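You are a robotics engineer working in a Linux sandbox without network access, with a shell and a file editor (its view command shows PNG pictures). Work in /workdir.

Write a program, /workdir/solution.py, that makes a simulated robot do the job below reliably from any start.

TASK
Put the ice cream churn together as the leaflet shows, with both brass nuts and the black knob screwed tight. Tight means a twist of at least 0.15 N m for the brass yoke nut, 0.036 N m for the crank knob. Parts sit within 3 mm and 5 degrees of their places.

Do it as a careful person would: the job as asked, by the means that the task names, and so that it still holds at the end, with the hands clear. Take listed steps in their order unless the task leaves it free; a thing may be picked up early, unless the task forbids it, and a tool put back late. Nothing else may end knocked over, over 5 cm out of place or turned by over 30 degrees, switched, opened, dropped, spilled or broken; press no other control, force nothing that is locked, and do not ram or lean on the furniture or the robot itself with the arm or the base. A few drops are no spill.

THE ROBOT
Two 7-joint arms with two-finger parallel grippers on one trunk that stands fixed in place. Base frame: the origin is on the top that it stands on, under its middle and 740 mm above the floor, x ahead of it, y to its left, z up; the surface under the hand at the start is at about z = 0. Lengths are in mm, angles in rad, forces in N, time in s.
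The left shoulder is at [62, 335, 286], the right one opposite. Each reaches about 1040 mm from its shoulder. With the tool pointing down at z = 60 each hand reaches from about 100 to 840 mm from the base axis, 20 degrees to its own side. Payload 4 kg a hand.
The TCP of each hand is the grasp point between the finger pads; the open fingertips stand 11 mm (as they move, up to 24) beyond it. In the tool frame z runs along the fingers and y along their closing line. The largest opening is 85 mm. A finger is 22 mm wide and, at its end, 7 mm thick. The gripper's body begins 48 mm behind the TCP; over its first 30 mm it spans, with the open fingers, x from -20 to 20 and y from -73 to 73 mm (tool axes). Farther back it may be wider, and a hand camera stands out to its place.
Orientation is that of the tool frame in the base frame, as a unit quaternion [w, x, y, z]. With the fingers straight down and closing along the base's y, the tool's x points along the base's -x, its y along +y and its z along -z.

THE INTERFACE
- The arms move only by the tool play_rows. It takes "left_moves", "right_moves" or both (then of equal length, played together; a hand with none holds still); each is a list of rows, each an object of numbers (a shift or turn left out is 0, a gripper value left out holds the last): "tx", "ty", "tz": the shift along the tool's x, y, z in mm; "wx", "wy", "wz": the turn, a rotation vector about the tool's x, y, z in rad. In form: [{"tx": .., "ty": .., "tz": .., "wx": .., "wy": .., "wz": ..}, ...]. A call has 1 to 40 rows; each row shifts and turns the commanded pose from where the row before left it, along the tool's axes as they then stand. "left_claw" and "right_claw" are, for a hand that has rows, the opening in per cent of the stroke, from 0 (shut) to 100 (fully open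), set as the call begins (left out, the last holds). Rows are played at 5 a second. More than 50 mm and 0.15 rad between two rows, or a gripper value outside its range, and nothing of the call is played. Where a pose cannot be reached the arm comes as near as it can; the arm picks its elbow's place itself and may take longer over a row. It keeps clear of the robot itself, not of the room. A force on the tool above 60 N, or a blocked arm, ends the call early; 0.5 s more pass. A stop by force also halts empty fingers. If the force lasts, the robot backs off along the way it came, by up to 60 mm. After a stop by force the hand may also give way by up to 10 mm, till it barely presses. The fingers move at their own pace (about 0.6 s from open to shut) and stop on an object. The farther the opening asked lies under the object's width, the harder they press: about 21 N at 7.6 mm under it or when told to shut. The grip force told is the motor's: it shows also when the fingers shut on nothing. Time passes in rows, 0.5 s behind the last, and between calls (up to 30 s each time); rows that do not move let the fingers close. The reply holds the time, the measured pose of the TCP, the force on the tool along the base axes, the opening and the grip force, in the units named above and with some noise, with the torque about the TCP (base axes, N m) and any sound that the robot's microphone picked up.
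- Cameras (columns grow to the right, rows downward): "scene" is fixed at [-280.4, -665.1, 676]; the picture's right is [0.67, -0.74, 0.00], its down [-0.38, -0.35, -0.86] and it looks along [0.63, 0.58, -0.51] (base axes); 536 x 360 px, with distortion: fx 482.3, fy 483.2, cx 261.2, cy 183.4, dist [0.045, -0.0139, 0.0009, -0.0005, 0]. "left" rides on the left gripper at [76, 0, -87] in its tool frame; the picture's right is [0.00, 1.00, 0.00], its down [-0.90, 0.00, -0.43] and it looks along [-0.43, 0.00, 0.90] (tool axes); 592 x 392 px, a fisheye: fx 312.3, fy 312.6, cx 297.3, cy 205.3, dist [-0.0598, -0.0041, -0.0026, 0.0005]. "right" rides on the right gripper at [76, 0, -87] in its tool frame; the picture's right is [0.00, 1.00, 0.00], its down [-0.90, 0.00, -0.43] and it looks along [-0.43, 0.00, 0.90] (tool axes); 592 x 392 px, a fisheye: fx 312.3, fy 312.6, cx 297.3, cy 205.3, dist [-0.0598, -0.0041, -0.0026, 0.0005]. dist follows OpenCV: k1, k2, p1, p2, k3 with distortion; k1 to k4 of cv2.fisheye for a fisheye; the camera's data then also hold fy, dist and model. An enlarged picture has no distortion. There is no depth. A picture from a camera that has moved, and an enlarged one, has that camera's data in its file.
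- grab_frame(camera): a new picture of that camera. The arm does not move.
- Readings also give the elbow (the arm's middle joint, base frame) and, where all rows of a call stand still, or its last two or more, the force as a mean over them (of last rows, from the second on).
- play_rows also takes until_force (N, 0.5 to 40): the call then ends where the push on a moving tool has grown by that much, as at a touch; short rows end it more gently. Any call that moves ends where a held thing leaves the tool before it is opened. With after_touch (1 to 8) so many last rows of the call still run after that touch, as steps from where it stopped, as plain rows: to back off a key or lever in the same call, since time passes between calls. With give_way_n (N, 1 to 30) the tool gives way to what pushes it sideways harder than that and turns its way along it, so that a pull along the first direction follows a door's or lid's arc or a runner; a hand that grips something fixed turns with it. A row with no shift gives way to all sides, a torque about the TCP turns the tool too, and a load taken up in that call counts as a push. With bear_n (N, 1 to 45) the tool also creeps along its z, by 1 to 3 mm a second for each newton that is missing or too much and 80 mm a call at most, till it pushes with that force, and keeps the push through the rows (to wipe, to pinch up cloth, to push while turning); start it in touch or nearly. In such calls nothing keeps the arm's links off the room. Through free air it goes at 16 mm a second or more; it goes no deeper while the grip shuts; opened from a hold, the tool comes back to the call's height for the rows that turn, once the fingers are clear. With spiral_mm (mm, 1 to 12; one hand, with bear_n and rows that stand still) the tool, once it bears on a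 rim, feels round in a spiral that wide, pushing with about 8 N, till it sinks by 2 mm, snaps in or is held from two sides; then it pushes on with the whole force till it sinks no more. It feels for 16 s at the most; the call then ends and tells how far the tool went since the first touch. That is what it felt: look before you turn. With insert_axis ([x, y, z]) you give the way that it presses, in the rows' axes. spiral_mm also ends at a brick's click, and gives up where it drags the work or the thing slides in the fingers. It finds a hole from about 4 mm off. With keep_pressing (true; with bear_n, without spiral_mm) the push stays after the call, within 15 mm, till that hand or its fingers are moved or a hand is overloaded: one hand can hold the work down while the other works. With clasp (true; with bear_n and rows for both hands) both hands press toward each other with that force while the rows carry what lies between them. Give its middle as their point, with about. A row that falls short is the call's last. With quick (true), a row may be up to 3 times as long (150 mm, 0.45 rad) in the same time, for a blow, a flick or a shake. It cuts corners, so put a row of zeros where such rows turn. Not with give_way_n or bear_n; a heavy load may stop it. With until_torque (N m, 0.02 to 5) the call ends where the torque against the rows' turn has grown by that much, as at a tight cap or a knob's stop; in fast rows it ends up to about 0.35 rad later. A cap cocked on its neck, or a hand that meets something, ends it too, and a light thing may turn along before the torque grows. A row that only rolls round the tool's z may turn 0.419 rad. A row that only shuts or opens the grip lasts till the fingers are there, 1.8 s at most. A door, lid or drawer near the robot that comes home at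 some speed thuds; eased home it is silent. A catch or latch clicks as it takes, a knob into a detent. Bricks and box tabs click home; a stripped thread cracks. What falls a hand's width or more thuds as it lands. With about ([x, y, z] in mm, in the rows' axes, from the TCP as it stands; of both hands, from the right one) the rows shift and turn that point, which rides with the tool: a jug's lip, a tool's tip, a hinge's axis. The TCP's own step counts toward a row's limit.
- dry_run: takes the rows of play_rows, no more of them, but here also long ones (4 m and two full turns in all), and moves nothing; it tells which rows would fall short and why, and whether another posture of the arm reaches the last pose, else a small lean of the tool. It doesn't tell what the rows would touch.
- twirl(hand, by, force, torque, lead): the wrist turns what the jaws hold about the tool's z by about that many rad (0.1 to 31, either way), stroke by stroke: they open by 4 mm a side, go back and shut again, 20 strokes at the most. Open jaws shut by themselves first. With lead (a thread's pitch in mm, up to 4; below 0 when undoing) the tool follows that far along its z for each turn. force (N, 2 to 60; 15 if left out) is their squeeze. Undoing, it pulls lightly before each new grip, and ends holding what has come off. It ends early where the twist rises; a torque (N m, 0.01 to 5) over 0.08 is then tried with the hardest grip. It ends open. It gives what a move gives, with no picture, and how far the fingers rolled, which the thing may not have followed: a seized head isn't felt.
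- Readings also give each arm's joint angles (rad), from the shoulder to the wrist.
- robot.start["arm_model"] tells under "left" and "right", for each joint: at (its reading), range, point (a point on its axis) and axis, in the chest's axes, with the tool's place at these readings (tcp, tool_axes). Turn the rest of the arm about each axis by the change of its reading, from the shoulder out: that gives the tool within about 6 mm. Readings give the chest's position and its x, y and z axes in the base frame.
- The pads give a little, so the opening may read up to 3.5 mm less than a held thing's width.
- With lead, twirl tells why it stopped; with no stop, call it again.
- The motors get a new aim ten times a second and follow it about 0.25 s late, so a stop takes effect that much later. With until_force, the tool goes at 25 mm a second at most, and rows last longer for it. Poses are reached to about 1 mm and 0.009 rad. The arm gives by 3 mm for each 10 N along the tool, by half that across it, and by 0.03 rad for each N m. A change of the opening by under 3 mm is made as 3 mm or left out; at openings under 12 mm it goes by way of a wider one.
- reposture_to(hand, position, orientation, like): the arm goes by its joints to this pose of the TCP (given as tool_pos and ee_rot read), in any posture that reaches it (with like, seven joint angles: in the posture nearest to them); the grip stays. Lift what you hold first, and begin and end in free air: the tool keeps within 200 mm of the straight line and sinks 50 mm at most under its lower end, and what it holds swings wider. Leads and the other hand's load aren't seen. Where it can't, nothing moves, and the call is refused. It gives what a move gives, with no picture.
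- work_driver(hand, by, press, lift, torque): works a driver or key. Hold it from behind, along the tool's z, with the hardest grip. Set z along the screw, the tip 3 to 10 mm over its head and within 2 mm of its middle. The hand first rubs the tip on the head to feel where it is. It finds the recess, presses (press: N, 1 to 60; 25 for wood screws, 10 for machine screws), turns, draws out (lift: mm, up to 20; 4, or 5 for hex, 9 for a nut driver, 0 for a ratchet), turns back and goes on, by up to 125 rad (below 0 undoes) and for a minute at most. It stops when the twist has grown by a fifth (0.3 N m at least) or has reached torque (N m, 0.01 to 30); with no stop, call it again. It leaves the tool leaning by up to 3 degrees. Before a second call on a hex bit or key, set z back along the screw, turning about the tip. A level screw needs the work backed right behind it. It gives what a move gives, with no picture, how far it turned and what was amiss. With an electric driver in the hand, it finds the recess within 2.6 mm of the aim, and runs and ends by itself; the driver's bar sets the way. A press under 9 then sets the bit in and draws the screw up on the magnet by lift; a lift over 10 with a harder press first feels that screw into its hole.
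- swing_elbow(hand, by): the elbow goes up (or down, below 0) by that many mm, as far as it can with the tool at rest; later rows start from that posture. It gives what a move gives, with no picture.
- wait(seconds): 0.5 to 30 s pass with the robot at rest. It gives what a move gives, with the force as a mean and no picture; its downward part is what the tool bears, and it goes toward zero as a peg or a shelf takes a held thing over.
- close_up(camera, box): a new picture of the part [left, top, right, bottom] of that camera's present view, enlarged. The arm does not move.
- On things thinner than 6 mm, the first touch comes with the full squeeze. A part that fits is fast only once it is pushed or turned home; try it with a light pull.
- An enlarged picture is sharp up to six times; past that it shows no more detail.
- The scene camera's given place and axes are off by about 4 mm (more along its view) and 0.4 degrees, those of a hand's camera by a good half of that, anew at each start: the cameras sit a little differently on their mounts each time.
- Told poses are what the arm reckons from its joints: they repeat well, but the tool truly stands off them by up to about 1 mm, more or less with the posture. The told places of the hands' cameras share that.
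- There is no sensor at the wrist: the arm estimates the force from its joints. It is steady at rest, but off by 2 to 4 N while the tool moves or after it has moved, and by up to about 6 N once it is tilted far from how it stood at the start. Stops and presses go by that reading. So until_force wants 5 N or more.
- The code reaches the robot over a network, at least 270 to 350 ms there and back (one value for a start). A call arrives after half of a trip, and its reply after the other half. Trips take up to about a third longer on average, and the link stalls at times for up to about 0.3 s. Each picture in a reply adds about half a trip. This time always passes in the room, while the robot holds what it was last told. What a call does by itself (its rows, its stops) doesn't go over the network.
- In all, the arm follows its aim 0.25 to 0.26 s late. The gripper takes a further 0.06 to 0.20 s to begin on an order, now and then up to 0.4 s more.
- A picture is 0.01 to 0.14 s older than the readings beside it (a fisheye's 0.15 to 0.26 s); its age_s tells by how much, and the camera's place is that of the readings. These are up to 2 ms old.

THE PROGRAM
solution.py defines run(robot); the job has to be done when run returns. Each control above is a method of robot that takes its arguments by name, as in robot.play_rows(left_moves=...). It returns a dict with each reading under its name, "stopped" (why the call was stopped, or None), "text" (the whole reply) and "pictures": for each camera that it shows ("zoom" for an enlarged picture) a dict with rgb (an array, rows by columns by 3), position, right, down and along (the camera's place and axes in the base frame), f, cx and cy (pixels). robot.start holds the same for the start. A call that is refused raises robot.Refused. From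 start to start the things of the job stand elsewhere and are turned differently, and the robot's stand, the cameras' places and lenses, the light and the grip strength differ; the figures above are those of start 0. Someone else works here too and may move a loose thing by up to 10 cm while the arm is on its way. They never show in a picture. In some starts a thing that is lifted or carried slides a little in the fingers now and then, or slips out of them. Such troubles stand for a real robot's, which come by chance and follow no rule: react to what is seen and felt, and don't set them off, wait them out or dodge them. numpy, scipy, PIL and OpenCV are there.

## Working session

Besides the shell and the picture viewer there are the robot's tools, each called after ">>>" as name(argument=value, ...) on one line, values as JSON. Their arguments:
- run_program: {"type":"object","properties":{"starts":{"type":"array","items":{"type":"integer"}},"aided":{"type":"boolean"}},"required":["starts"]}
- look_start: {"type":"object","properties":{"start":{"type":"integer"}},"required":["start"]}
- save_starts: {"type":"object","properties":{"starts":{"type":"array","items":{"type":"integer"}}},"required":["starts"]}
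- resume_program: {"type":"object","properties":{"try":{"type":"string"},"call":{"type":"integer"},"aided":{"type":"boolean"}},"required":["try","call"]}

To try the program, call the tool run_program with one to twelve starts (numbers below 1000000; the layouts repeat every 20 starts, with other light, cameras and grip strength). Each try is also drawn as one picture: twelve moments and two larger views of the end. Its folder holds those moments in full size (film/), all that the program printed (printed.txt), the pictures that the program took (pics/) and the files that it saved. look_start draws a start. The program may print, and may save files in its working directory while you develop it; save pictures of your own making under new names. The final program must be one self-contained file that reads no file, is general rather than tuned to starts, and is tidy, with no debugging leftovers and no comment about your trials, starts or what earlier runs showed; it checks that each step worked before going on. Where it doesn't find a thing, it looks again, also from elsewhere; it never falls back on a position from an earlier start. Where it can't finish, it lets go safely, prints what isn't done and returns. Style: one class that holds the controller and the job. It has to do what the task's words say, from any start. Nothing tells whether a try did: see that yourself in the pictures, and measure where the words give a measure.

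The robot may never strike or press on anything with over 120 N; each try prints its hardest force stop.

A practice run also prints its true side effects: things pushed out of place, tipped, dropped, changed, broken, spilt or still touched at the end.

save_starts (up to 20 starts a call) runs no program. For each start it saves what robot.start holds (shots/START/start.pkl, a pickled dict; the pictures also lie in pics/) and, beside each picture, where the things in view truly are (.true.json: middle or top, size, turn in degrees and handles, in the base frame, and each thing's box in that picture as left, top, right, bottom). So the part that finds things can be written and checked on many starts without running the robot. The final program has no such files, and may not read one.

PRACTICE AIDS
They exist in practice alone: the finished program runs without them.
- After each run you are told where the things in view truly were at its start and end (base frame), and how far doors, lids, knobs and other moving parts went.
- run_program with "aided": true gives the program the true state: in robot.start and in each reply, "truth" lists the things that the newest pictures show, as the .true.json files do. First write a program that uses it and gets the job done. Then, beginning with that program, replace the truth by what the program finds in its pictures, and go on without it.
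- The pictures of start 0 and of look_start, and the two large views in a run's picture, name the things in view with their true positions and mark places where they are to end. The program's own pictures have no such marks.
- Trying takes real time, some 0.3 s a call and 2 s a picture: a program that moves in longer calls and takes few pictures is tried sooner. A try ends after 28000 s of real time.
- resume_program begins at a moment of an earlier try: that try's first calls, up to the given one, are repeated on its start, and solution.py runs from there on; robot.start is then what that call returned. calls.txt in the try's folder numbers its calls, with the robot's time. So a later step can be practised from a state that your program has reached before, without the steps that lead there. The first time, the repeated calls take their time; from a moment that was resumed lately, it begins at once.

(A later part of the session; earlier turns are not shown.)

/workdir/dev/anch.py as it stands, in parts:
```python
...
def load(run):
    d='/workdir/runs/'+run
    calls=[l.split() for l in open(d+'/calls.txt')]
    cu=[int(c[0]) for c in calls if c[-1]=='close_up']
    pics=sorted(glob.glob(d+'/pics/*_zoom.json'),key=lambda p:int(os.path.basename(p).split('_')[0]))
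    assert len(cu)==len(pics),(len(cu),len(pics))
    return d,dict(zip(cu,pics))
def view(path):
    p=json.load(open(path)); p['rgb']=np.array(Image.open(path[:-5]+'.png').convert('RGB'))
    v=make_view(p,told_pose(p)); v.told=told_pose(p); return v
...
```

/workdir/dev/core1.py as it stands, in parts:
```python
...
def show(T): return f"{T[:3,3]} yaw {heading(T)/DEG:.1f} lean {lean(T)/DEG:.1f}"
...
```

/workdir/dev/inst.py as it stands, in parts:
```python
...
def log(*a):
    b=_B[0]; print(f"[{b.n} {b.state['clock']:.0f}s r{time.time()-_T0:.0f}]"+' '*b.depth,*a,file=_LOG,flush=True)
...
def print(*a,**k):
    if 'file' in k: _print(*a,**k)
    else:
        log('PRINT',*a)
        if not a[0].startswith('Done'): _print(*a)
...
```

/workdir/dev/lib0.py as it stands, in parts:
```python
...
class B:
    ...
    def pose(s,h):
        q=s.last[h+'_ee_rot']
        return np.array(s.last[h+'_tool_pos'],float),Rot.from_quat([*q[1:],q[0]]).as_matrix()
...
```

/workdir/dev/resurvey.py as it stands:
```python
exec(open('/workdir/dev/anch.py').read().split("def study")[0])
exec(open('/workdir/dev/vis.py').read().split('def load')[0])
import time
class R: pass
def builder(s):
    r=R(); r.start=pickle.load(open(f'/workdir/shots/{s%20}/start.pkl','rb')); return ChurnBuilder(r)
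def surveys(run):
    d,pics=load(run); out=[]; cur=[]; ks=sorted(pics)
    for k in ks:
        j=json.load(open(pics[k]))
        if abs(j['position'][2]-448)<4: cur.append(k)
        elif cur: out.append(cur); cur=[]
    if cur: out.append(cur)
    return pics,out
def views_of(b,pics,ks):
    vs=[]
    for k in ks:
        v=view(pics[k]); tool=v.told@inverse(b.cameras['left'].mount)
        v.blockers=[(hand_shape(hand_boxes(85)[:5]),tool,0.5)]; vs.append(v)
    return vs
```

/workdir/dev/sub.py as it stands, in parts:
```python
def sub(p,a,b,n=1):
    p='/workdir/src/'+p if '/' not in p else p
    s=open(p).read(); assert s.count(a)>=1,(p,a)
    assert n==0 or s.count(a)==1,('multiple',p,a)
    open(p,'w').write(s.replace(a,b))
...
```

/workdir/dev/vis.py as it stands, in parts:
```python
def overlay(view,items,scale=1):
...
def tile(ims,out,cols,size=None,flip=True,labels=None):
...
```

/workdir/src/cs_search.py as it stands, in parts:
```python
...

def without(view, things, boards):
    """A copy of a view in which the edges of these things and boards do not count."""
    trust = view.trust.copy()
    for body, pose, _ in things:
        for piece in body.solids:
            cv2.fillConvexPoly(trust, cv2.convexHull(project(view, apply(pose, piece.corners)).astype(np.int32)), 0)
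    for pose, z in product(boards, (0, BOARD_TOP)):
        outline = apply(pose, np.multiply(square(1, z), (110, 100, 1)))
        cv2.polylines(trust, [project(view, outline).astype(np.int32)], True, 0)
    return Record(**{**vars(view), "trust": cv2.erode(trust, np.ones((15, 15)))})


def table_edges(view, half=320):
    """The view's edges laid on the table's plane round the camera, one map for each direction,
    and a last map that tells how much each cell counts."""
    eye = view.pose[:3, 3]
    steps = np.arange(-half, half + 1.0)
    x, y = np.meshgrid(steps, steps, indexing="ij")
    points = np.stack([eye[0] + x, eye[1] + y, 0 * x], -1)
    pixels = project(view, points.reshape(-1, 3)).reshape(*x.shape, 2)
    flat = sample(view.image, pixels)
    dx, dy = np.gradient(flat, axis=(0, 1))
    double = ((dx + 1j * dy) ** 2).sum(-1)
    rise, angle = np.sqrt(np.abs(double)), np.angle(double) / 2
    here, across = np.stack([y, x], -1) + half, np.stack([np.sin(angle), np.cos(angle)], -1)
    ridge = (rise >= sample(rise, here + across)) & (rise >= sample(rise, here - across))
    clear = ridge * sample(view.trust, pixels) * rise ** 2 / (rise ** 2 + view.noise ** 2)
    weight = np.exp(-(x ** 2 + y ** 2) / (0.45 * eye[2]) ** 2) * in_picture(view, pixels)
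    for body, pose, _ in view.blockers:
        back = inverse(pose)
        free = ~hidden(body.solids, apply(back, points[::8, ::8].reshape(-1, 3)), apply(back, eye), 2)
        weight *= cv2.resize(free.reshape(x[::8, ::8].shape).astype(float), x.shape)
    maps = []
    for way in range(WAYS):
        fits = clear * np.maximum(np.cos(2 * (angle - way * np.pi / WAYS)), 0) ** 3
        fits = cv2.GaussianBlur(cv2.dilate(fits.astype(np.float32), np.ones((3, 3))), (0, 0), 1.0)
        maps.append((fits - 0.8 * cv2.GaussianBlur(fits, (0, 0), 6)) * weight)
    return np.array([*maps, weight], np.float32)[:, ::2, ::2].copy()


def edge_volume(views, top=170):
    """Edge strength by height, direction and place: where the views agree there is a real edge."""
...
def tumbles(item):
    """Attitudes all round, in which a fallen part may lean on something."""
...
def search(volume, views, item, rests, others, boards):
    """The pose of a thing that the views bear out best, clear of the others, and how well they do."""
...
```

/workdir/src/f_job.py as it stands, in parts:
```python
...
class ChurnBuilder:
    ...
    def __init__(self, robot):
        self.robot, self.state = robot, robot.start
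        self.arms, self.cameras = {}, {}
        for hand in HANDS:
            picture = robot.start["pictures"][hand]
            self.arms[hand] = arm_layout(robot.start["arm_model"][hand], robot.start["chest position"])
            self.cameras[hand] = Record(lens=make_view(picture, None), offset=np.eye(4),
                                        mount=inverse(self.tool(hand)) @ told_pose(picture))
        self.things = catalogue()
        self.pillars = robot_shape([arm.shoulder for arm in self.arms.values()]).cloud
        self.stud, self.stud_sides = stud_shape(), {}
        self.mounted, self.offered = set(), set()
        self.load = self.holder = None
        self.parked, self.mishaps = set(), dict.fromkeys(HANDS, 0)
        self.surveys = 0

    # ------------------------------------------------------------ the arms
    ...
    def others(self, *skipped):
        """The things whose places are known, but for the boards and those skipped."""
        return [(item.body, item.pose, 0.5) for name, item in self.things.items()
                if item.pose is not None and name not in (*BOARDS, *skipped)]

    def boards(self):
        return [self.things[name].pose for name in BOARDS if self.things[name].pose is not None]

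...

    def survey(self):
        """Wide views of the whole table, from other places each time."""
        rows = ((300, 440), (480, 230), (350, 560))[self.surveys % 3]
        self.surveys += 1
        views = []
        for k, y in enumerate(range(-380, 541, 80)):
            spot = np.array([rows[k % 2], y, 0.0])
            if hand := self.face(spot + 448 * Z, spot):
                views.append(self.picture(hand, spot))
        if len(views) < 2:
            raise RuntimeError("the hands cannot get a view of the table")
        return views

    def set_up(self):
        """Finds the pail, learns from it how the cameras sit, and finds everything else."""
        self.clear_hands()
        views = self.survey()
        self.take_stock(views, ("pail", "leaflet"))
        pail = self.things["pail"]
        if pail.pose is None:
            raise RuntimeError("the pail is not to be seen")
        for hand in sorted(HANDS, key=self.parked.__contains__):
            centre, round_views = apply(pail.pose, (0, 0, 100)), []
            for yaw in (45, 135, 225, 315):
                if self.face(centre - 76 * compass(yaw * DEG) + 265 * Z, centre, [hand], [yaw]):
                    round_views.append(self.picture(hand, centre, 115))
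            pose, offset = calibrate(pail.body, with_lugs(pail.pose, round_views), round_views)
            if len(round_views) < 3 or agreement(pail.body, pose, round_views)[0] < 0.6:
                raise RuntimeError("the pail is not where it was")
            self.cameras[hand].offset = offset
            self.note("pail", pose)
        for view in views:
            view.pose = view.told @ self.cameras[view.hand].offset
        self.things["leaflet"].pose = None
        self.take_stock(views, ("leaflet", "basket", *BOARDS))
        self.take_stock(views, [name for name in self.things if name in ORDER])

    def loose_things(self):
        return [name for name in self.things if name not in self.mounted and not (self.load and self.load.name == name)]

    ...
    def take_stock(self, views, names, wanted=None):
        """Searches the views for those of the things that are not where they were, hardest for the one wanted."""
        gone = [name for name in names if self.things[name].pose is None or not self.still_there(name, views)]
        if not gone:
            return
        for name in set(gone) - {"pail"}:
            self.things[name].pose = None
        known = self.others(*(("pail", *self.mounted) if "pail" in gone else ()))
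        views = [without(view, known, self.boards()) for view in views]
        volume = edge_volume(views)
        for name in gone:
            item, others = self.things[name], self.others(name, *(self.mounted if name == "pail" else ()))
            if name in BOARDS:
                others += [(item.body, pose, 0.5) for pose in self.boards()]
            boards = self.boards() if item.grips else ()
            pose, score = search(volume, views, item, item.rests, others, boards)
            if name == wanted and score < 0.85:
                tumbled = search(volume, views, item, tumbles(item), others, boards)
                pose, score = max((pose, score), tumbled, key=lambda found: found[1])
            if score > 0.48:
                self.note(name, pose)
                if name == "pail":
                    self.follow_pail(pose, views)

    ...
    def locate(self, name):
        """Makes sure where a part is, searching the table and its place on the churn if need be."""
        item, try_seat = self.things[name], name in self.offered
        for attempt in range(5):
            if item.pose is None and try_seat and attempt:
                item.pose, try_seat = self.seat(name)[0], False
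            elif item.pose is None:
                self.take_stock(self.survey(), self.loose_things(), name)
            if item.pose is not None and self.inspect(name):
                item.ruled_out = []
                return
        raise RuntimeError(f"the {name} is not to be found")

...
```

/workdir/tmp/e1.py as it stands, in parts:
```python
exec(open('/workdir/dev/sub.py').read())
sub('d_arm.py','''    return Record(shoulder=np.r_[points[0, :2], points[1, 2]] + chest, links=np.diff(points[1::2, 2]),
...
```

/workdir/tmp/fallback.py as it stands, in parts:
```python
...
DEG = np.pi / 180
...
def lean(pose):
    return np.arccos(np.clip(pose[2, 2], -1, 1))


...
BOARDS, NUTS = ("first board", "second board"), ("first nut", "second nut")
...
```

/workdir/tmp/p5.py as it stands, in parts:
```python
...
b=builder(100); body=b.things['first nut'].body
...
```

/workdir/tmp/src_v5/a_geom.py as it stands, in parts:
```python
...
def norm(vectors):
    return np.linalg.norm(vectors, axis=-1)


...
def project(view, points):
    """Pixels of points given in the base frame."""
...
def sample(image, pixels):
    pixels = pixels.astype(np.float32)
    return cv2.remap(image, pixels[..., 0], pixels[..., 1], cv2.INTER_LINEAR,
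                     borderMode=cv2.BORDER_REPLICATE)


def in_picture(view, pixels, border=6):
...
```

View /workdir/tmp/last.png

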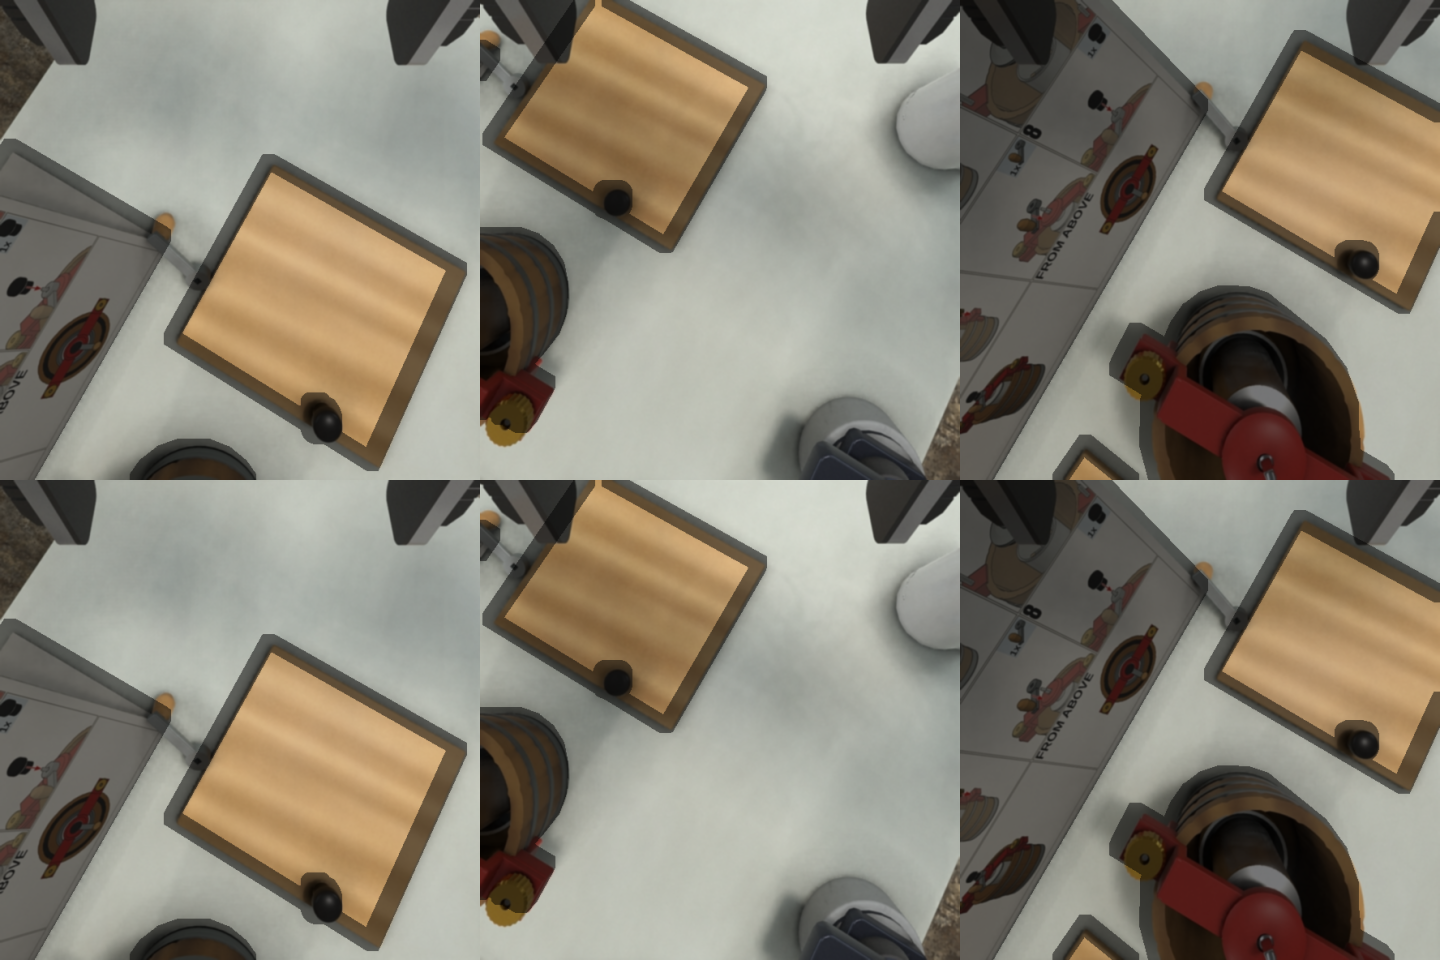

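```bash
cd /workdir && cat > tmp/p7.py <<'E'
exec(open('/workdir/dev/resurvey.py').read())
for run in ('041_start107','041_start102','041_start100'):
    pics,S=surveys(run); print(run,[len(s) for s in S])
    for s in S:
        print([ (k,[round(x) for x in json.load(open(pics[k]))['position'][:2]],round(np.degrees(np.arctan2(*json.load(open(pics[k]))['right'][1::-1])))) for k in s][:6])
E
python3 tmp/p7.py; sed -n 1,241p src/a_geom.py | grep -n "^def \|^class " ; sed -n '/^def project/,/^def in_picture/p' src/a_geom.py; sed -n '/^def sample/,/^$/p' src/a_geom.py
```

```text
041_start107 [12, 12]
[(11, [299, -379], -120), (16, [439, -299], -120), (21, [300, -219], -120), (26, [440, -139], -120), (31, [299, -60], -120), (36, [439, 21], -120)]
[(808, [481, -379], 150), (813, [230, -299], 150), (818, [480, -220], 30), (823, [230, -141], 30), (828, [480, -60], 30), (833, [230, 20], 30)]
041_start102 [12, 12, 12, 12, 12]
[(12, [301, -381], -120), (17, [440, -301], -120), (22, [301, -220], -120), (27, [440, -141], -120), (32, [302, -60], -120), (37, [441, 18], -120)]
[(432, [482, -381], -120), (437, [231, -300], -120), (442, [480, -221], -120), (447, [232, -140], -120), (452, [480, -62], -120), (457, [232, 20], -120)]
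[(940, [351, -381], -120), (945, [562, -300], -120), (950, [352, -221], -120), (955, [560, -142], -120), (960, [352, -61], -120), (965, [560, 19], -120)]
[(1041, [301, -381], -120), (1046, [440, -300], -120), (1051, [301, -221], -120), (1056, [441, -142], -120), (1061, [301, -61], -120), (1066, [441, 19], -120)]
[(1462, [482, -381], -120), (1467, [231, -301], -120), (1472, [481, -221], -120), (1477, [231, -140], -120), (1482, [481, -61], -120), (1487, [232, 19], -120)]
041_start100 [12, 12]
[(12, [302, -379], -120), (17, [441, -299], -120), (22, [302, -220], -120), (27, [441, -139], -120), (32, [301, -60], -120), (37, [440, 20], -120)]
[(611, [481, -378], -120), (616, [232, -298], -120), (621, [481, -220], -120), (626, [231, -139], -120), (631, [481, -59], -120), (636, [230, 21], -120)]
24:def shift(x, y=None, z=None):
30:def turn(vector, about=(0, 0, 0)):
37:def frame(x, y, z, origin):
43:def inverse(pose):
50:def apply(pose, points):
54:def rotvec(pose):
58:def norm(vectors):
62:def unit(vectors):
66:def wrap(angle, period=2 * np.pi):
70:def heading(pose):
74:def lean(pose):
78:def angle_between(a, b):
82:def swing_between(a, b):
87:def compass(angle):
91:def upright(origin, yaw=0.0):
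95:def pointing_down(origin, yaw=0.0, pitch=0.0):
102:def solid(corners, creases=True, seen=True):
118:def block(xs, ys, zs, **options):
122:def circle(radius, z, x=0.0, sides=40):
128:def lathe(profile, x=0.0, sides=40, **options):
132:def mark(corners, normal=Z):
139:def square(half, z):
143:def shape(pieces, spacing=2.0, grain=5.0):
167:def bounded(piece):
174:def hidden(solids, points, eye, margin):
192:def fingertip(opening):
197:def hand_boxes(opening):
215:def project(view, points):
228:def sample(image, pixels):
234:def in_picture(view, pixels, border=6):
def project(view, points):
    """Pixels of points given in the base frame."""
    x, y, z = ((points - view.pose[:3, 3]) @ view.pose[:3, :3]).T
    if view.fisheye is None:
        scale = 1 / np.maximum(z, 1.0)
    else:
        radius = np.hypot(x, y) + 1e-9
        angle = np.arctan2(radius, z)
        bent = np.minimum(angle, 1.2) ** 2
        scale = angle * np.polyval([*view.fisheye[::-1], 1], bent) / radius
    return np.stack([x * scale, y * scale], -1) * view.focal + view.middle


def sample(image, pixels):
    pixels = pixels.astype(np.float32)
    return cv2.remap(image, pixels[..., 0], pixels[..., 1], cv2.INTER_LINEAR,
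                     borderMode=cv2.BORDER_REPLICATE)


def in_picture(view, pixels, border=6):
def sample(image, pixels):
    pixels = pixels.astype(np.float32)
    return cv2.remap(image, pixels[..., 0], pixels[..., 1], cv2.INTER_LINEAR,
                     borderMode=cv2.BORDER_REPLICATE)
```

```bash
cd /workdir && cat > tmp/p8.py <<'E'
exec(open('/workdir/dev/resurvey.py').read())
def changes(view, earlier):
    before = min(earlier, key=lambda other: norm(other.pose[:3, 3] - view.pose[:3, 3]))
    rows, columns = view.trust.shape
    rays = np.dstack([*((np.mgrid[:rows, :columns][::-1].T - view.middle) / view.focal).T, np.ones((rows, columns))])
    rays = rays @ view.pose[:3, :3].T
    points = view.pose[:3, 3] - rays * view.pose[2, 3] / np.minimum(rays[..., 2:], -0.01)
    pixels = project(before, points.reshape(-1, 3)).reshape(rows, columns, 2)
    new, old = np.log(view.image + 15), np.log(sample(before.image, pixels) + 15)
    old += np.median((new - old)[::5, ::5], axis=(0, 1))
    near = np.ones((3, 3))
    gap = np.maximum(new - cv2.dilate(old, near), cv2.erode(old, near) - new).max(-1)
    changed = (gap > 0.1) | ~in_picture(before, pixels, 0)
    return Record(**{**vars(view), "trust": cv2.dilate(changed.astype(np.float32), np.ones((9, 9)))})
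ims=[]
for run,s,k in (('041_start102',102,3),('041_start107',107,1)):
    pics,S=surveys(run); b=builder(s)
    V0=views_of(b,pics,S[0]); V1=views_of(b,pics,S[k])
    t0=time.time(); vs=[changes(v,V0) for v in V1]; print(time.time()-t0, V0[0].image.shape)
    ims+=[(v.image*(.4+.6*v.trust[...,None])).astype(np.uint8) for v in vs[2:10]]
tile(ims,'tmp/last.png',4,400)
E
python3 tmp/p8.py; sed -n 232,241p src/a_geom.py
```

```text
0.6249961853027344 (592, 592, 3)
0.580996036529541 (592, 592, 3)


def in_picture(view, pixels, border=6):
    rows, columns = view.image.shape[:2]
    inside = (pixels > border).all(-1) & (pixels < (columns - border, rows - border)).all(-1)
    if view.fisheye is not None:
        inside &= norm(pixels - view.middle) < 0.92 * view.focal[0]
    return inside
```

View /workdir/tmp/last.png

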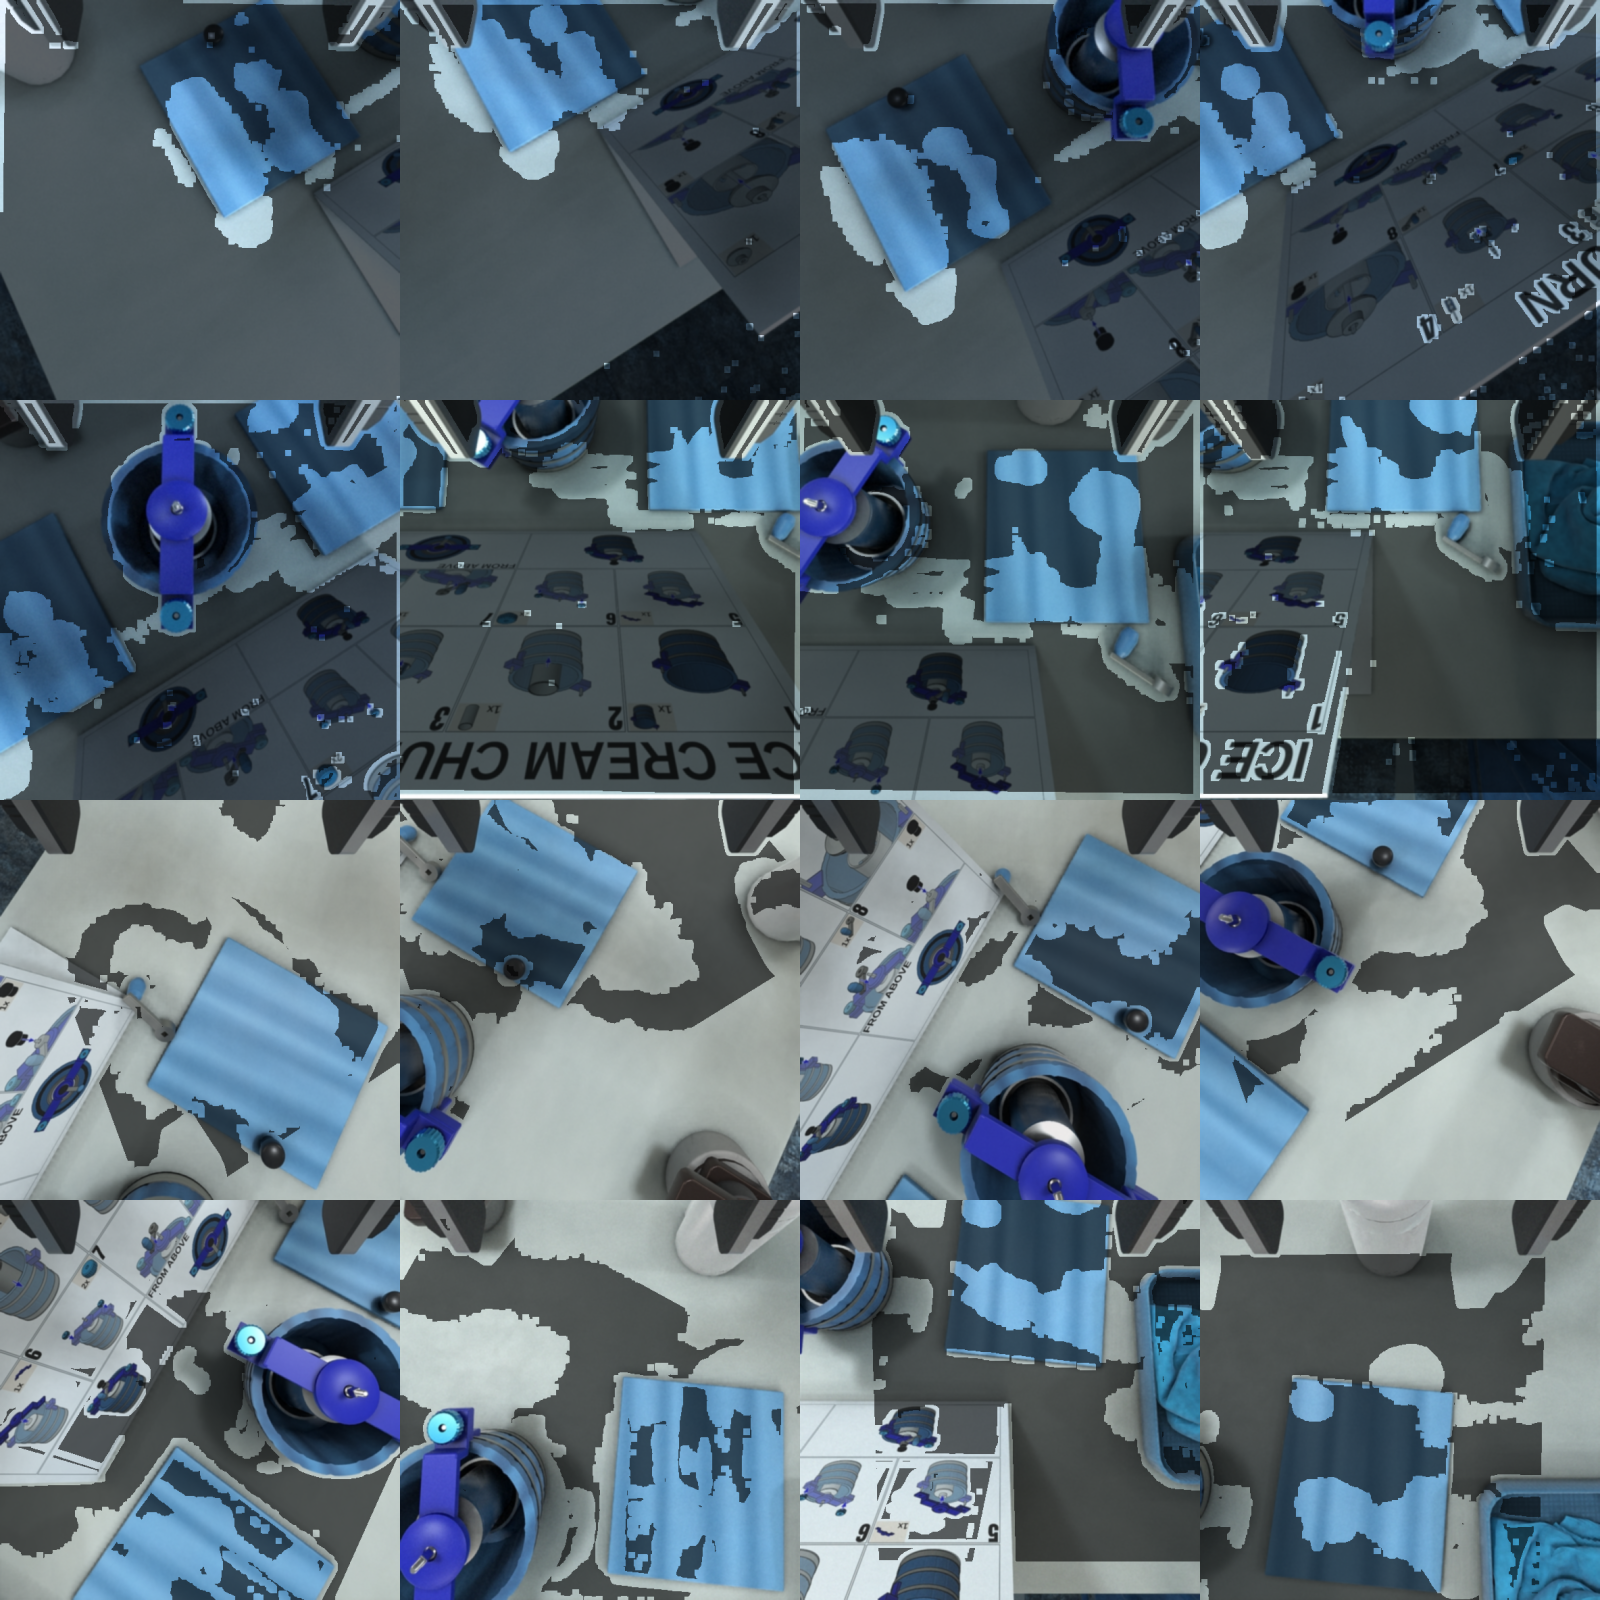

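```bash
cd /workdir && cat dev/sub.py && cat > tmp/ed.py <<'E'
exec(open('/workdir/dev/sub.py').read())
s=open('src/cs_search.py').read()
a=s.index('def without('); b=s.index('def table_edges')
s=s[:a]+'''def changes(view, earlier):
    """A copy of a view in which only that counts which the nearest of the earlier views did not show."""
    before = min(earlier, key=lambda other: norm(other.pose[:3, 3] - view.pose[:3, 3]))
    rows, columns = view.trust.shape
    rays = (np.mgrid[:columns, :rows].T - view.middle) / view.focal @ view.pose[:3, :2].T + view.pose[:3, 2]
    points = view.pose[:3, 3] - rays * view.pose[2, 3] / np.minimum(rays[..., 2:], -0.01)
    pixels = project(before, points.reshape(-1, 3)).reshape(rows, columns, 2)
    new, old = np.log(view.image + 15), np.log(sample(before.image, pixels) + 15)
    old += np.median((new - old)[::5, ::5], axis=(0, 1))
    gap = np.maximum(new - cv2.dilate(old, None), cv2.erode(old, None) - new).max(-1)
    changed = (gap > 0.1) | ~in_picture(before, pixels)
    return Record(**{**vars(view), "trust": cv2.dilate(changed.astype(np.float32), np.ones((9, 9)))})


'''+s[b:]
open('src/cs_search.py','w').write(s)
f='src/f_job.py'
s=open(f).read()
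def rep(a,b):
    global s
    assert s.count(a)==1,(a,s.count(a)); s=s.replace(a,b)
rep('''        known = self.others(*(("pail", *self.mounted) if "pail" in gone else ()))
        views = [without(view, known, self.boards()) for view in views]
''','')
rep('''                tumbled = search(volume, views, item, tumbles(item), others, boards)
                pose, score = max((pose, score), tumbled, key=lambda found: found[1])
''','''                fresh = [changes(view, self.first_views) for view in views]
                fallen = search(edge_volume(fresh), fresh, item, item.rests + tumbles(item), others, boards)
                if fallen[1] > min(score, 0.6):
                    pose, score = fallen
''')
rep('''    def survey(self):
        """Wide views of the whole table, from other places each time."""
        rows = ((300, 440), (480, 230), (350, 560))[self.surveys % 3]
        self.surveys += 1
        views = []
''','''    def survey(self, attempt=0):
        """Wide views of the whole table, from other places at each further attempt."""
        rows, views = ((300, 440), (480, 230), (350, 560))[attempt % 3], []
''')
rep('''        self.surveys = 0
''','''        self.first_views = []
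''')
rep('''        views = self.survey()
        self.take_stock(views, ("pail", "leaflet"))''','''        views = self.first_views = self.survey(bool(self.first_views))
        self.take_stock(views, ("pail", "leaflet"))''')
rep('self.take_stock(self.survey(), self.loose_things(), name)','self.take_stock(self.survey(attempt), self.loose_things(), name)')
open(f,'w').write(s)
E
python3 tmp/ed.py && dev/build.sh && cat dev/inst.py
```

```text
def sub(p,a,b,n=1):
    p='/workdir/src/'+p if '/' not in p else p
    s=open(p).read(); assert s.count(a)>=1,(p,a)
    assert n==0 or s.count(a)==1,('multiple',p,a)
    open(p,'w').write(s.replace(a,b))
def between_(p,a,b,new):
    "replace from start of a up to start of b"
    p='/workdir/src/'+p if '/' not in p else p
    s=open(p).read(); assert s.count(a)==1,(s.count(a),a); i=s.index(a); j=s.index(b,i+1) if b else len(s)
    open(p,'w').write(s[:i]+new+s[j:])
1959 solution.py


# ======== dev instrumentation
import pickle, glob, time, traceback, os
np.set_printoptions(precision=1, suppress=True, linewidth=200)
TN=dict(pail='ice cream pail',leaflet='churn leaflet',basket='ironing basket',yoke='churn yoke',can='cream can',dasher='ice cream dasher',cover='can cover',crank='ice cream crank',knob='crank knob')
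TN.update({n:'brass yoke nut' for n in NUTS})
_LOG=open('log.txt','w'); _B=[None]; _T0=time.time(); _STOP=[None]
def log(*a):
    b=_B[0]; print(f"[{b.n} {b.state['clock']:.0f}s r{time.time()-_T0:.0f}]"+' '*b.depth,*a,file=_LOG,flush=True)
def ps(p):
    return 'None' if p is None else f"({p[0,3]:.1f},{p[1,3]:.1f},{p[2,3]:.1f} l{lean(p)/DEG:.1f} h{heading(p)/DEG:.0f})"
def _overlay(view,body,pose,bl):
    im=np.clip(view.image[:,:,::-1],0,255).astype(np.uint8).copy()
    idx=visible_edges(body,pose,view,bl)
    if len(idx):
        f=match_edges(body,pose,view,idx,0.3); ok=f.clear*np.exp(-.5*(f.gap/np.maximum(.3,f.pixel))**2)
        for (u,v),o in zip(project(view,f.points),ok):
            cv2.circle(im,(int(u*8),int(v*8)),9,(0,255,0) if o>.4 else (255,0,255),-1,cv2.LINE_AA,3)
    s=440/max(im.shape[:2]); im=cv2.resize(im[::-1,::-1],None,fx=s,fy=s,interpolation=cv2.INTER_AREA)
    return cv2.copyMakeBorder(im,0,440-im.shape[0],0,440-im.shape[1],0)
def snap(tag,body,pose,views,bl=()):
    cv2.imwrite(f'o{_B[0].n:04d}_{tag.replace(" ","")}.jpg',np.hstack([_overlay(v,body,pose,bl) for v in views[:4]]),[1,80])
_agreement=agreement; _AG=[]
def agreement(body,pose,views,blockers=(),slack=0.3):
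    r=_agreement(body,pose,views,blockers,slack); _AG.append((r[0],r[1],body,pose,views,blockers)); del _AG[:-80]; return r
_contrast=contrast
def contrast(v,p,b):
    r=_contrast(v,p,b); log('contrast %.3f'%r)
    if unit(v.pose[:3,3]-p.mean(0))[2]<.9: cv2.imwrite(f'o{_B[0].n:04d}_mouth.jpg',np.clip(v.image[::-1,::-1,::-1],0,255).astype(np.uint8))
    return r
_wl=with_lugs
def with_lugs(p,v):
    r=_wl(p,v)
    if r is not p: log('LUGS turned',ps(p),'->',ps(r),_B[0].err('pail',r))
    return r
_search=search
def search(volume,views,item,rests,*a,**k):
    t0=time.process_time(); p,s=_search(volume,views,item,rests,*a,**k); b=_B[0]; n=[n for n,t in b.things.items() if t is item][0]
    log('search' if rests is item.rests else 'TUMBLE',n,ps(p),'%.2f'%s,b.err(n,p),'%.0fs'%(time.process_time()-t0)); return p,s
class Stop(Exception): pass
class Dev(ChurnBuilder):
    KEEP=('cameras','stud_sides','mounted','offered','load','holder','parked','surveys','mishaps','n','step','truth','start0')
    def __init__(self,robot):
        _B[0]=self; self.n=0; self.depth=0; self.step=0; self.truth={}; self.skip=0; self.k=0; self.state=robot.start
        if robot.start['clock']<0.3:
            self.start0=robot.start; ChurnBuilder.__init__(self,robot); self.eat(robot.start)
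        else:
            key='%.2f_%.1f'%(robot.start['clock'],sum(robot.start['left_tool_pos'])+sum(robot.start['right_tool_pos']))
            fs=sorted(glob.glob('/workdir/runs/*/ck_*_%s.pkl'%key))
            if not fs:
                fs=sorted(glob.glob('/workdir/runs/*/ck_*_%.2f_*.pkl'%robot.start['clock']))
            d=pickle.load(open(fs[-1],'rb'))
            ChurnBuilder.__init__(self,Record(start=d['start0'])); self.robot=robot; self.state=robot.start
            for n,t in d.pop('things').items(): self.things[n].__dict__.update(t)
            self.__dict__.update(d); self.mounted=set(self.mounted); self.offered|=self.mounted; self.skip=self.step; log('resumed',fs[-1])
    def ck(self,tag):
        d={k:v for k,v in self.__dict__.items() if k in self.KEEP+EXTRA_KEEP}
        d['things']={n:{k:v for k,v in t.__dict__.items() if k not in('body','rests','grips','period','dark','colour')} for n,t in self.things.items()}
        d['cameras']={h:Record(**{**c.__dict__,'lens':Record(**{**c.lens.__dict__,'image':np.zeros(c.lens.image.shape,np.uint8)})}) for h,c in self.cameras.items()}
        d['start0']={**self.start0,'pictures':{h:{**p,'rgb':p['rgb']*0} for h,p in self.start0['pictures'].items()}}
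        if self.n==getattr(self,'ckn',-1) or self.last not in ('play_rows','wait','twirl','close_up'): return
        self.ckn=self.n
        key='%.2f_%.1f'%(self.state['clock'],sum(self.state['left_tool_pos'])+sum(self.state['right_tool_pos']))
        pickle.dump(d,open(f'ck_{self.n:04d}{tag.replace(" ","")}_{key}.pkl','wb'))
    last=None
    def eat(self,r):
        t=r.get('truth')
        if t:
            t=t['things'] if isinstance(t,dict) else t
            for x in t:
                if x['name']=='brass yoke nut':
                    self.truth.setdefault('nuts',[]); self.truth['nuts']=[y for y in self.truth['nuts'] if norm(np.subtract(y['centre'],x['centre']))>15][-3:]+[x]
                else:
                    o=self.truth.get(x['name'])
                    if o and 'centre' in x and 'centre' in o and norm(np.subtract(o['centre'],x['centre']))>4 and not(self.load and TN[self.load.name]==x['name']): log('TRUTH moved',x['name'],o['centre'],'->',x['centre'],'tilt',x.get('tilt'))
                    self.truth[x['name']]=x
    def err(self,n,p):
        if p is None or not self.truth: return ''
        c=apply(p,self.things[n].body.centre)
        ts=self.truth.get('nuts',[]) if n in NUTS else [self.truth[TN[n]]] if TN.get(n) in self.truth else []
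        if not ts: return ''
        t=min(ts,key=lambda t:norm(c-t['centre'])); return f"err{c-t['centre']} ttilt{t.get('tilt')} tyaw{t.get('yaw')}"
    def call(self,name,**a):
        try: r=ChurnBuilder.call(self,name,**a)
        except self.robot.Refused as e:
            self.n+=1; self.last=None; log('REFUSED',name,str(e)[:300]); raise
        self.n+=1; self.last=name; self.eat(r)
        if 'out of reach' in r.get('text','') and name!='dry_run': log('REACH',[l for l in r['text'].split('\n') if 'out of reach' in l])
        if r.get('stopped'): log('stopped',name,r['stopped'][:160],{k:v for k,v in a.items() if 'moves' not in k})
        if name=='dry_run' and 'would fall short' in r['text']: log('dry',r['text'][:260].replace('\n',' '))
        elif name=='twirl' or 'spiral_mm' in a: log(name,' | '.join(l for l in r['text'].split('\n') if not l.startswith(('left_','right_','chest','clock','truth','head pan','stops so')))[:400])
        elif 'sound' in r.get('text','') or 'heard' in r.get('text',''): log('SOUND',[l for l in r['text'].split('\n') if 'sound' in l or 'heard' in l])
        return r
    def persist(self,step,*a,**k):
        self.k+=1
        if self.k<self.skip: return True
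        self.step=self.k; self.ck('step'); 
        if STOP_AT and self.k>=STOP_AT: raise Stop
        log('STEP',self.k,step.__name__,a); return ChurnBuilder.persist(self,step,*a,**k)
def _wrap(name,before=None,after=None,ck=False):
    f=getattr(ChurnBuilder,name)
    def g(self,*a,**k):
        if ck: self.ck(name)
        if before and (x:=before(self,*a,**k)) is not None: log(name,*x)
        self.depth+=1; del _AG[:]
        try: r=f(self,*a,**k)
        except RuntimeError as e:
            if not hasattr(e,'seen'):
                e.seen=1; log('!!',name,e)
                if _AG: x=max(_AG,key=lambda x:x[0]); log('   best agreement %.2f'%x[0]); snap('fail'+name,*x[2:])
            raise
        finally: self.depth-=1
        if after: log(name,'->',*after(self,r,*a,**k))
        return r
    g.__name__=name; setattr(Dev,name,g)
def _measured(s,r,n,views):
    snap('m'+n,s.things[n].body,r[0],views,s.others(n)); return n,ps(r[0]),'%.2f'%r[1],s.err(n,r[0])
def _inhand(s,r):
    x=max(_AG,key=lambda x:x[0]); l=s.load; p=s.tool(l.hand)@l.held; snap('h'+l.name,x[2],p,x[4],x[5])
    v=x[4][0]; pickle.dump(dict(view=Record(**{**v.__dict__,'image':v.image.astype(np.float16),'blockers':[]}),tool=s.tool(l.hand),opening=s.opening(l.hand),name=l.name,site=l.site,first=_AG[0][3],best=p,truth=s.truth,poses={n:t.pose for n,t in s.things.items()}),open(f'h{s.n:04d}.pkl','wb'))
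    return 'change %.1f score %.2f first %.2f'%(r,x[0],_AG[0][0]),ps(p),s.err(l.name,p),'w',s.opening(l.hand)
def _seat(s,r,n):
    best={}
    for x in _AG:
        if id(x[2]) not in best or x[0]>best[id(x[2])][0]: best[id(x[2])]=x
    for k,x in enumerate(best.values()): snap(f's{n}{k}',*x[2:])
    return ps(r[0]),r[1],[('%.2f'%x[0],ps(x[3])) for x in best.values()]
def _plan(s,r,*a):
    if r is None: return ('NO PLAN',)
    if not hasattr(r,'side') and not hasattr(r,'turn') and not r.then: return (r.hand[0],)
    return r.hand,ps(r.goal),*((f'pitch {r.side.pitch/DEG:.0f} direct {r.direct} open {r.opening:.0f} w {r.grasp.site.width}',) if hasattr(r,'side') else ())
_nm=lambda s,*a,**k:[x for x in a if isinstance(x,(str,int,float))]
for _n in ('set_up','survey','set_down','spin_down','tighten_nut','tighten_knob','set_crank','clear_hands'): _wrap(_n,_nm)
for _n in ('locate','insert'): _wrap(_n,_nm,ck=True)
_wrap('pick',_nm,lambda s,r,n:(r.direct,'w',s.opening(s.load.hand),'ag %.2f'%_AG[-1][0] if _AG else '') if r else ('NONE',))
_wrap('measure',lambda s,n,v:_dump(s,'m',n,v) or None,_measured); _wrap('look_in_hand',None,_inhand); _wrap('sight_seat',None,_seat)
_wrap('in_place',None,lambda s,r,n:(n,r,ps(inverse(s.things['pail'].pose)@s.things[n].pose)))
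def _dump(s,tag,name,views):
    pickle.dump(dict(name=name,views=[(v.n,v.pose,v.blockers[0][1],v.opening) for v in views],poses={n:t.pose for n,t in s.things.items()},ruled={n:t.ruled_out for n,t in s.things.items()},mounted=set(s.mounted),truth=s.truth),open(f'{tag}{s.n:04d}.pkl','wb')); return ()
_wrap('take_stock',lambda s,v,names,w=None:(w,*_dump(s,'k',w,v)))
_pic=ChurnBuilder.picture
def _picture(s,hand,*a,**k):
    v=_pic(s,hand,*a,**k); v.n=s.n; v.opening=s.opening(hand); return v
Dev.picture=_picture
_wrap('make_room',_nm)
_wrap('reposture',lambda s,h,g,l:(h,np.round(s.state[h+'_joint angles'],1),'like',l),lambda s,r,h,*a:(r,np.round(s.state[h+'_joint angles'],1)))
_st=ChurnBuilder.still_there
def _still(self,n,views):
    del _AG[:]; r=_st(self,n,views)
    if _AG and (not r or _AG[-1][0]<.42): log('still_there',n,r,'%.2f %.0fmm'%_AG[-1][:2]); snap('t'+n,*_AG[-1][2:])
    return r
Dev.still_there=_still
_fp=ChurnBuilder.follow_pail
def _follow(self,start,views):
    old=self.things['pail'].pose; t0=time.process_time(); r=_fp(self,start,views); p=self.things['pail'].pose
    if not r or old is None or norm(p[:3,3]-old[:3,3])+90*abs(heading(p@inverse(old)))>2: log('follow_pail',r,ps(old),'->',ps(p),'%.2f'%_AG[-1][0],self.err('pail',p),len(views),'t%.1f'%(time.process_time()-t0))
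    return r
Dev.follow_pail=_follow
_rf=ChurnBuilder.reach_first
def _reach(self,*a):
    r=_rf(self,*a); t=_plan(self,r)
    if len(t)>1 or r is None: log('reach',*t,r and np.round(self.state[r.hand+'_joint angles'],1))
    elif abs(self.state[r.hand+'_joint angles'][0])>2 or abs(self.state[r.hand+'_joint angles'][2])>2: log('wound',r.hand,np.round(self.state[r.hand+'_joint angles'],1))
    return r
Dev.reach_first=_reach
_lg=ChurnBuilder.let_go
def _letgo(self,hand,opening):
    if self.carries(hand): log('let_go',self.load.name,ps(self.tool(hand)@self.load.held),'F',self.state[hand+'_wrist_force'])
    _lg(self,hand,opening)
Dev.let_go=_letgo
_print=print
def print(*a,**k):
    if 'file' in k: _print(*a,**k)
    else:
        log('PRINT',*a)
        if not a[0].startswith('Done'): _print(*a)
EXTRA_KEEP=(); STOP_AT=0
def run(robot):
    b=Dev(robot)
    try: b.build()
    except Stop: pass
    except Exception: log(traceback.format_exc()); _print(traceback.format_exc()[-600:])
    _print('calls',b.n,'clock',b.state['clock'],'real %.0f'%(time.time()-_T0))
```

```bash
cd /workdir && python3 - <<'E'
s=open('dev/inst.py').read()
s=s.replace("'parked','surveys',","'parked',")
s=s.replace("self.skip=self.step; log('resumed',fs[-1])","""self.skip=self.step; log('resumed',fs[-1])
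            if os.path.exists(f:=os.path.dirname(fs[-1])+'/first.pkl'): self.first_views=[Record(**{**v,'image':v['image'].astype(np.float32)}) for v in pickle.load(open(f,'rb'))]""")
s=s.replace("        self.ckn=self.n\n","""        self.ckn=self.n
        if self.first_views and self.step>1 and not os.path.exists('first.pkl'): pickle.dump([{**v.__dict__,'image':np.round(v.image).astype(np.uint8),'trust':None,'blockers':[]} for v in self.first_views],open('first.pkl','wb'))
""")
open('dev/inst.py','w').write(s)
E
cat > tmp/p6.py <<'E'
exec(open('/workdir/dev/resurvey.py').read())
ims=[]
for run,s,k in (('041_start102',102,3),('041_start107',107,1)):
    pics,S=surveys(run); b=builder(s)
    V0=views_of(b,pics,S[0]); V1=views_of(b,pics,S[k])
    b.take_stock(V0,('pail','leaflet','basket',*BOARDS)); it=b.things['crank']
    for vs,rests in ((V1,it.rests),([changes(v,V0) for v in V1],it.rests+tumbles(it))):
        t0=time.time(); p,sc=search(edge_volume(vs),vs,it,rests,b.others('crank'),b.boards()); print(len(rests),p[:3,3],lean(p)/DEG,sc,time.time()-t0)
        near=sorted(vs,key=lambda v:norm(v.pose[:2,3]-p[:2,3]))[:3]
        ims+=[(overlay(v,[(it.body,p,[])])*(.5+.5*v.trust[...,None])).astype(np.uint8) for v in near]
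tile(ims,'tmp/last.png',3,400)
E
python3 tmp/p6.py; df -h /workdir | tail -1
```

```text
20 [443.36 447.72  10.32] 91.28539925795756 0.7863911221871485 12.05742359161377
106 [443.37 447.72  10.3 ] 91.31201377511395 0.7916761084071606 42.2019362449646
20 [508.52 -85.86  11.04] 84.55531725411736 0.8285734786749835 13.528369903564453
106 [ 508.5  -103.32   12.08] 84.66557937467128 0.7607225145000133 50.450703144073486
/dev/vda        252G   12G   70G  15% /
```

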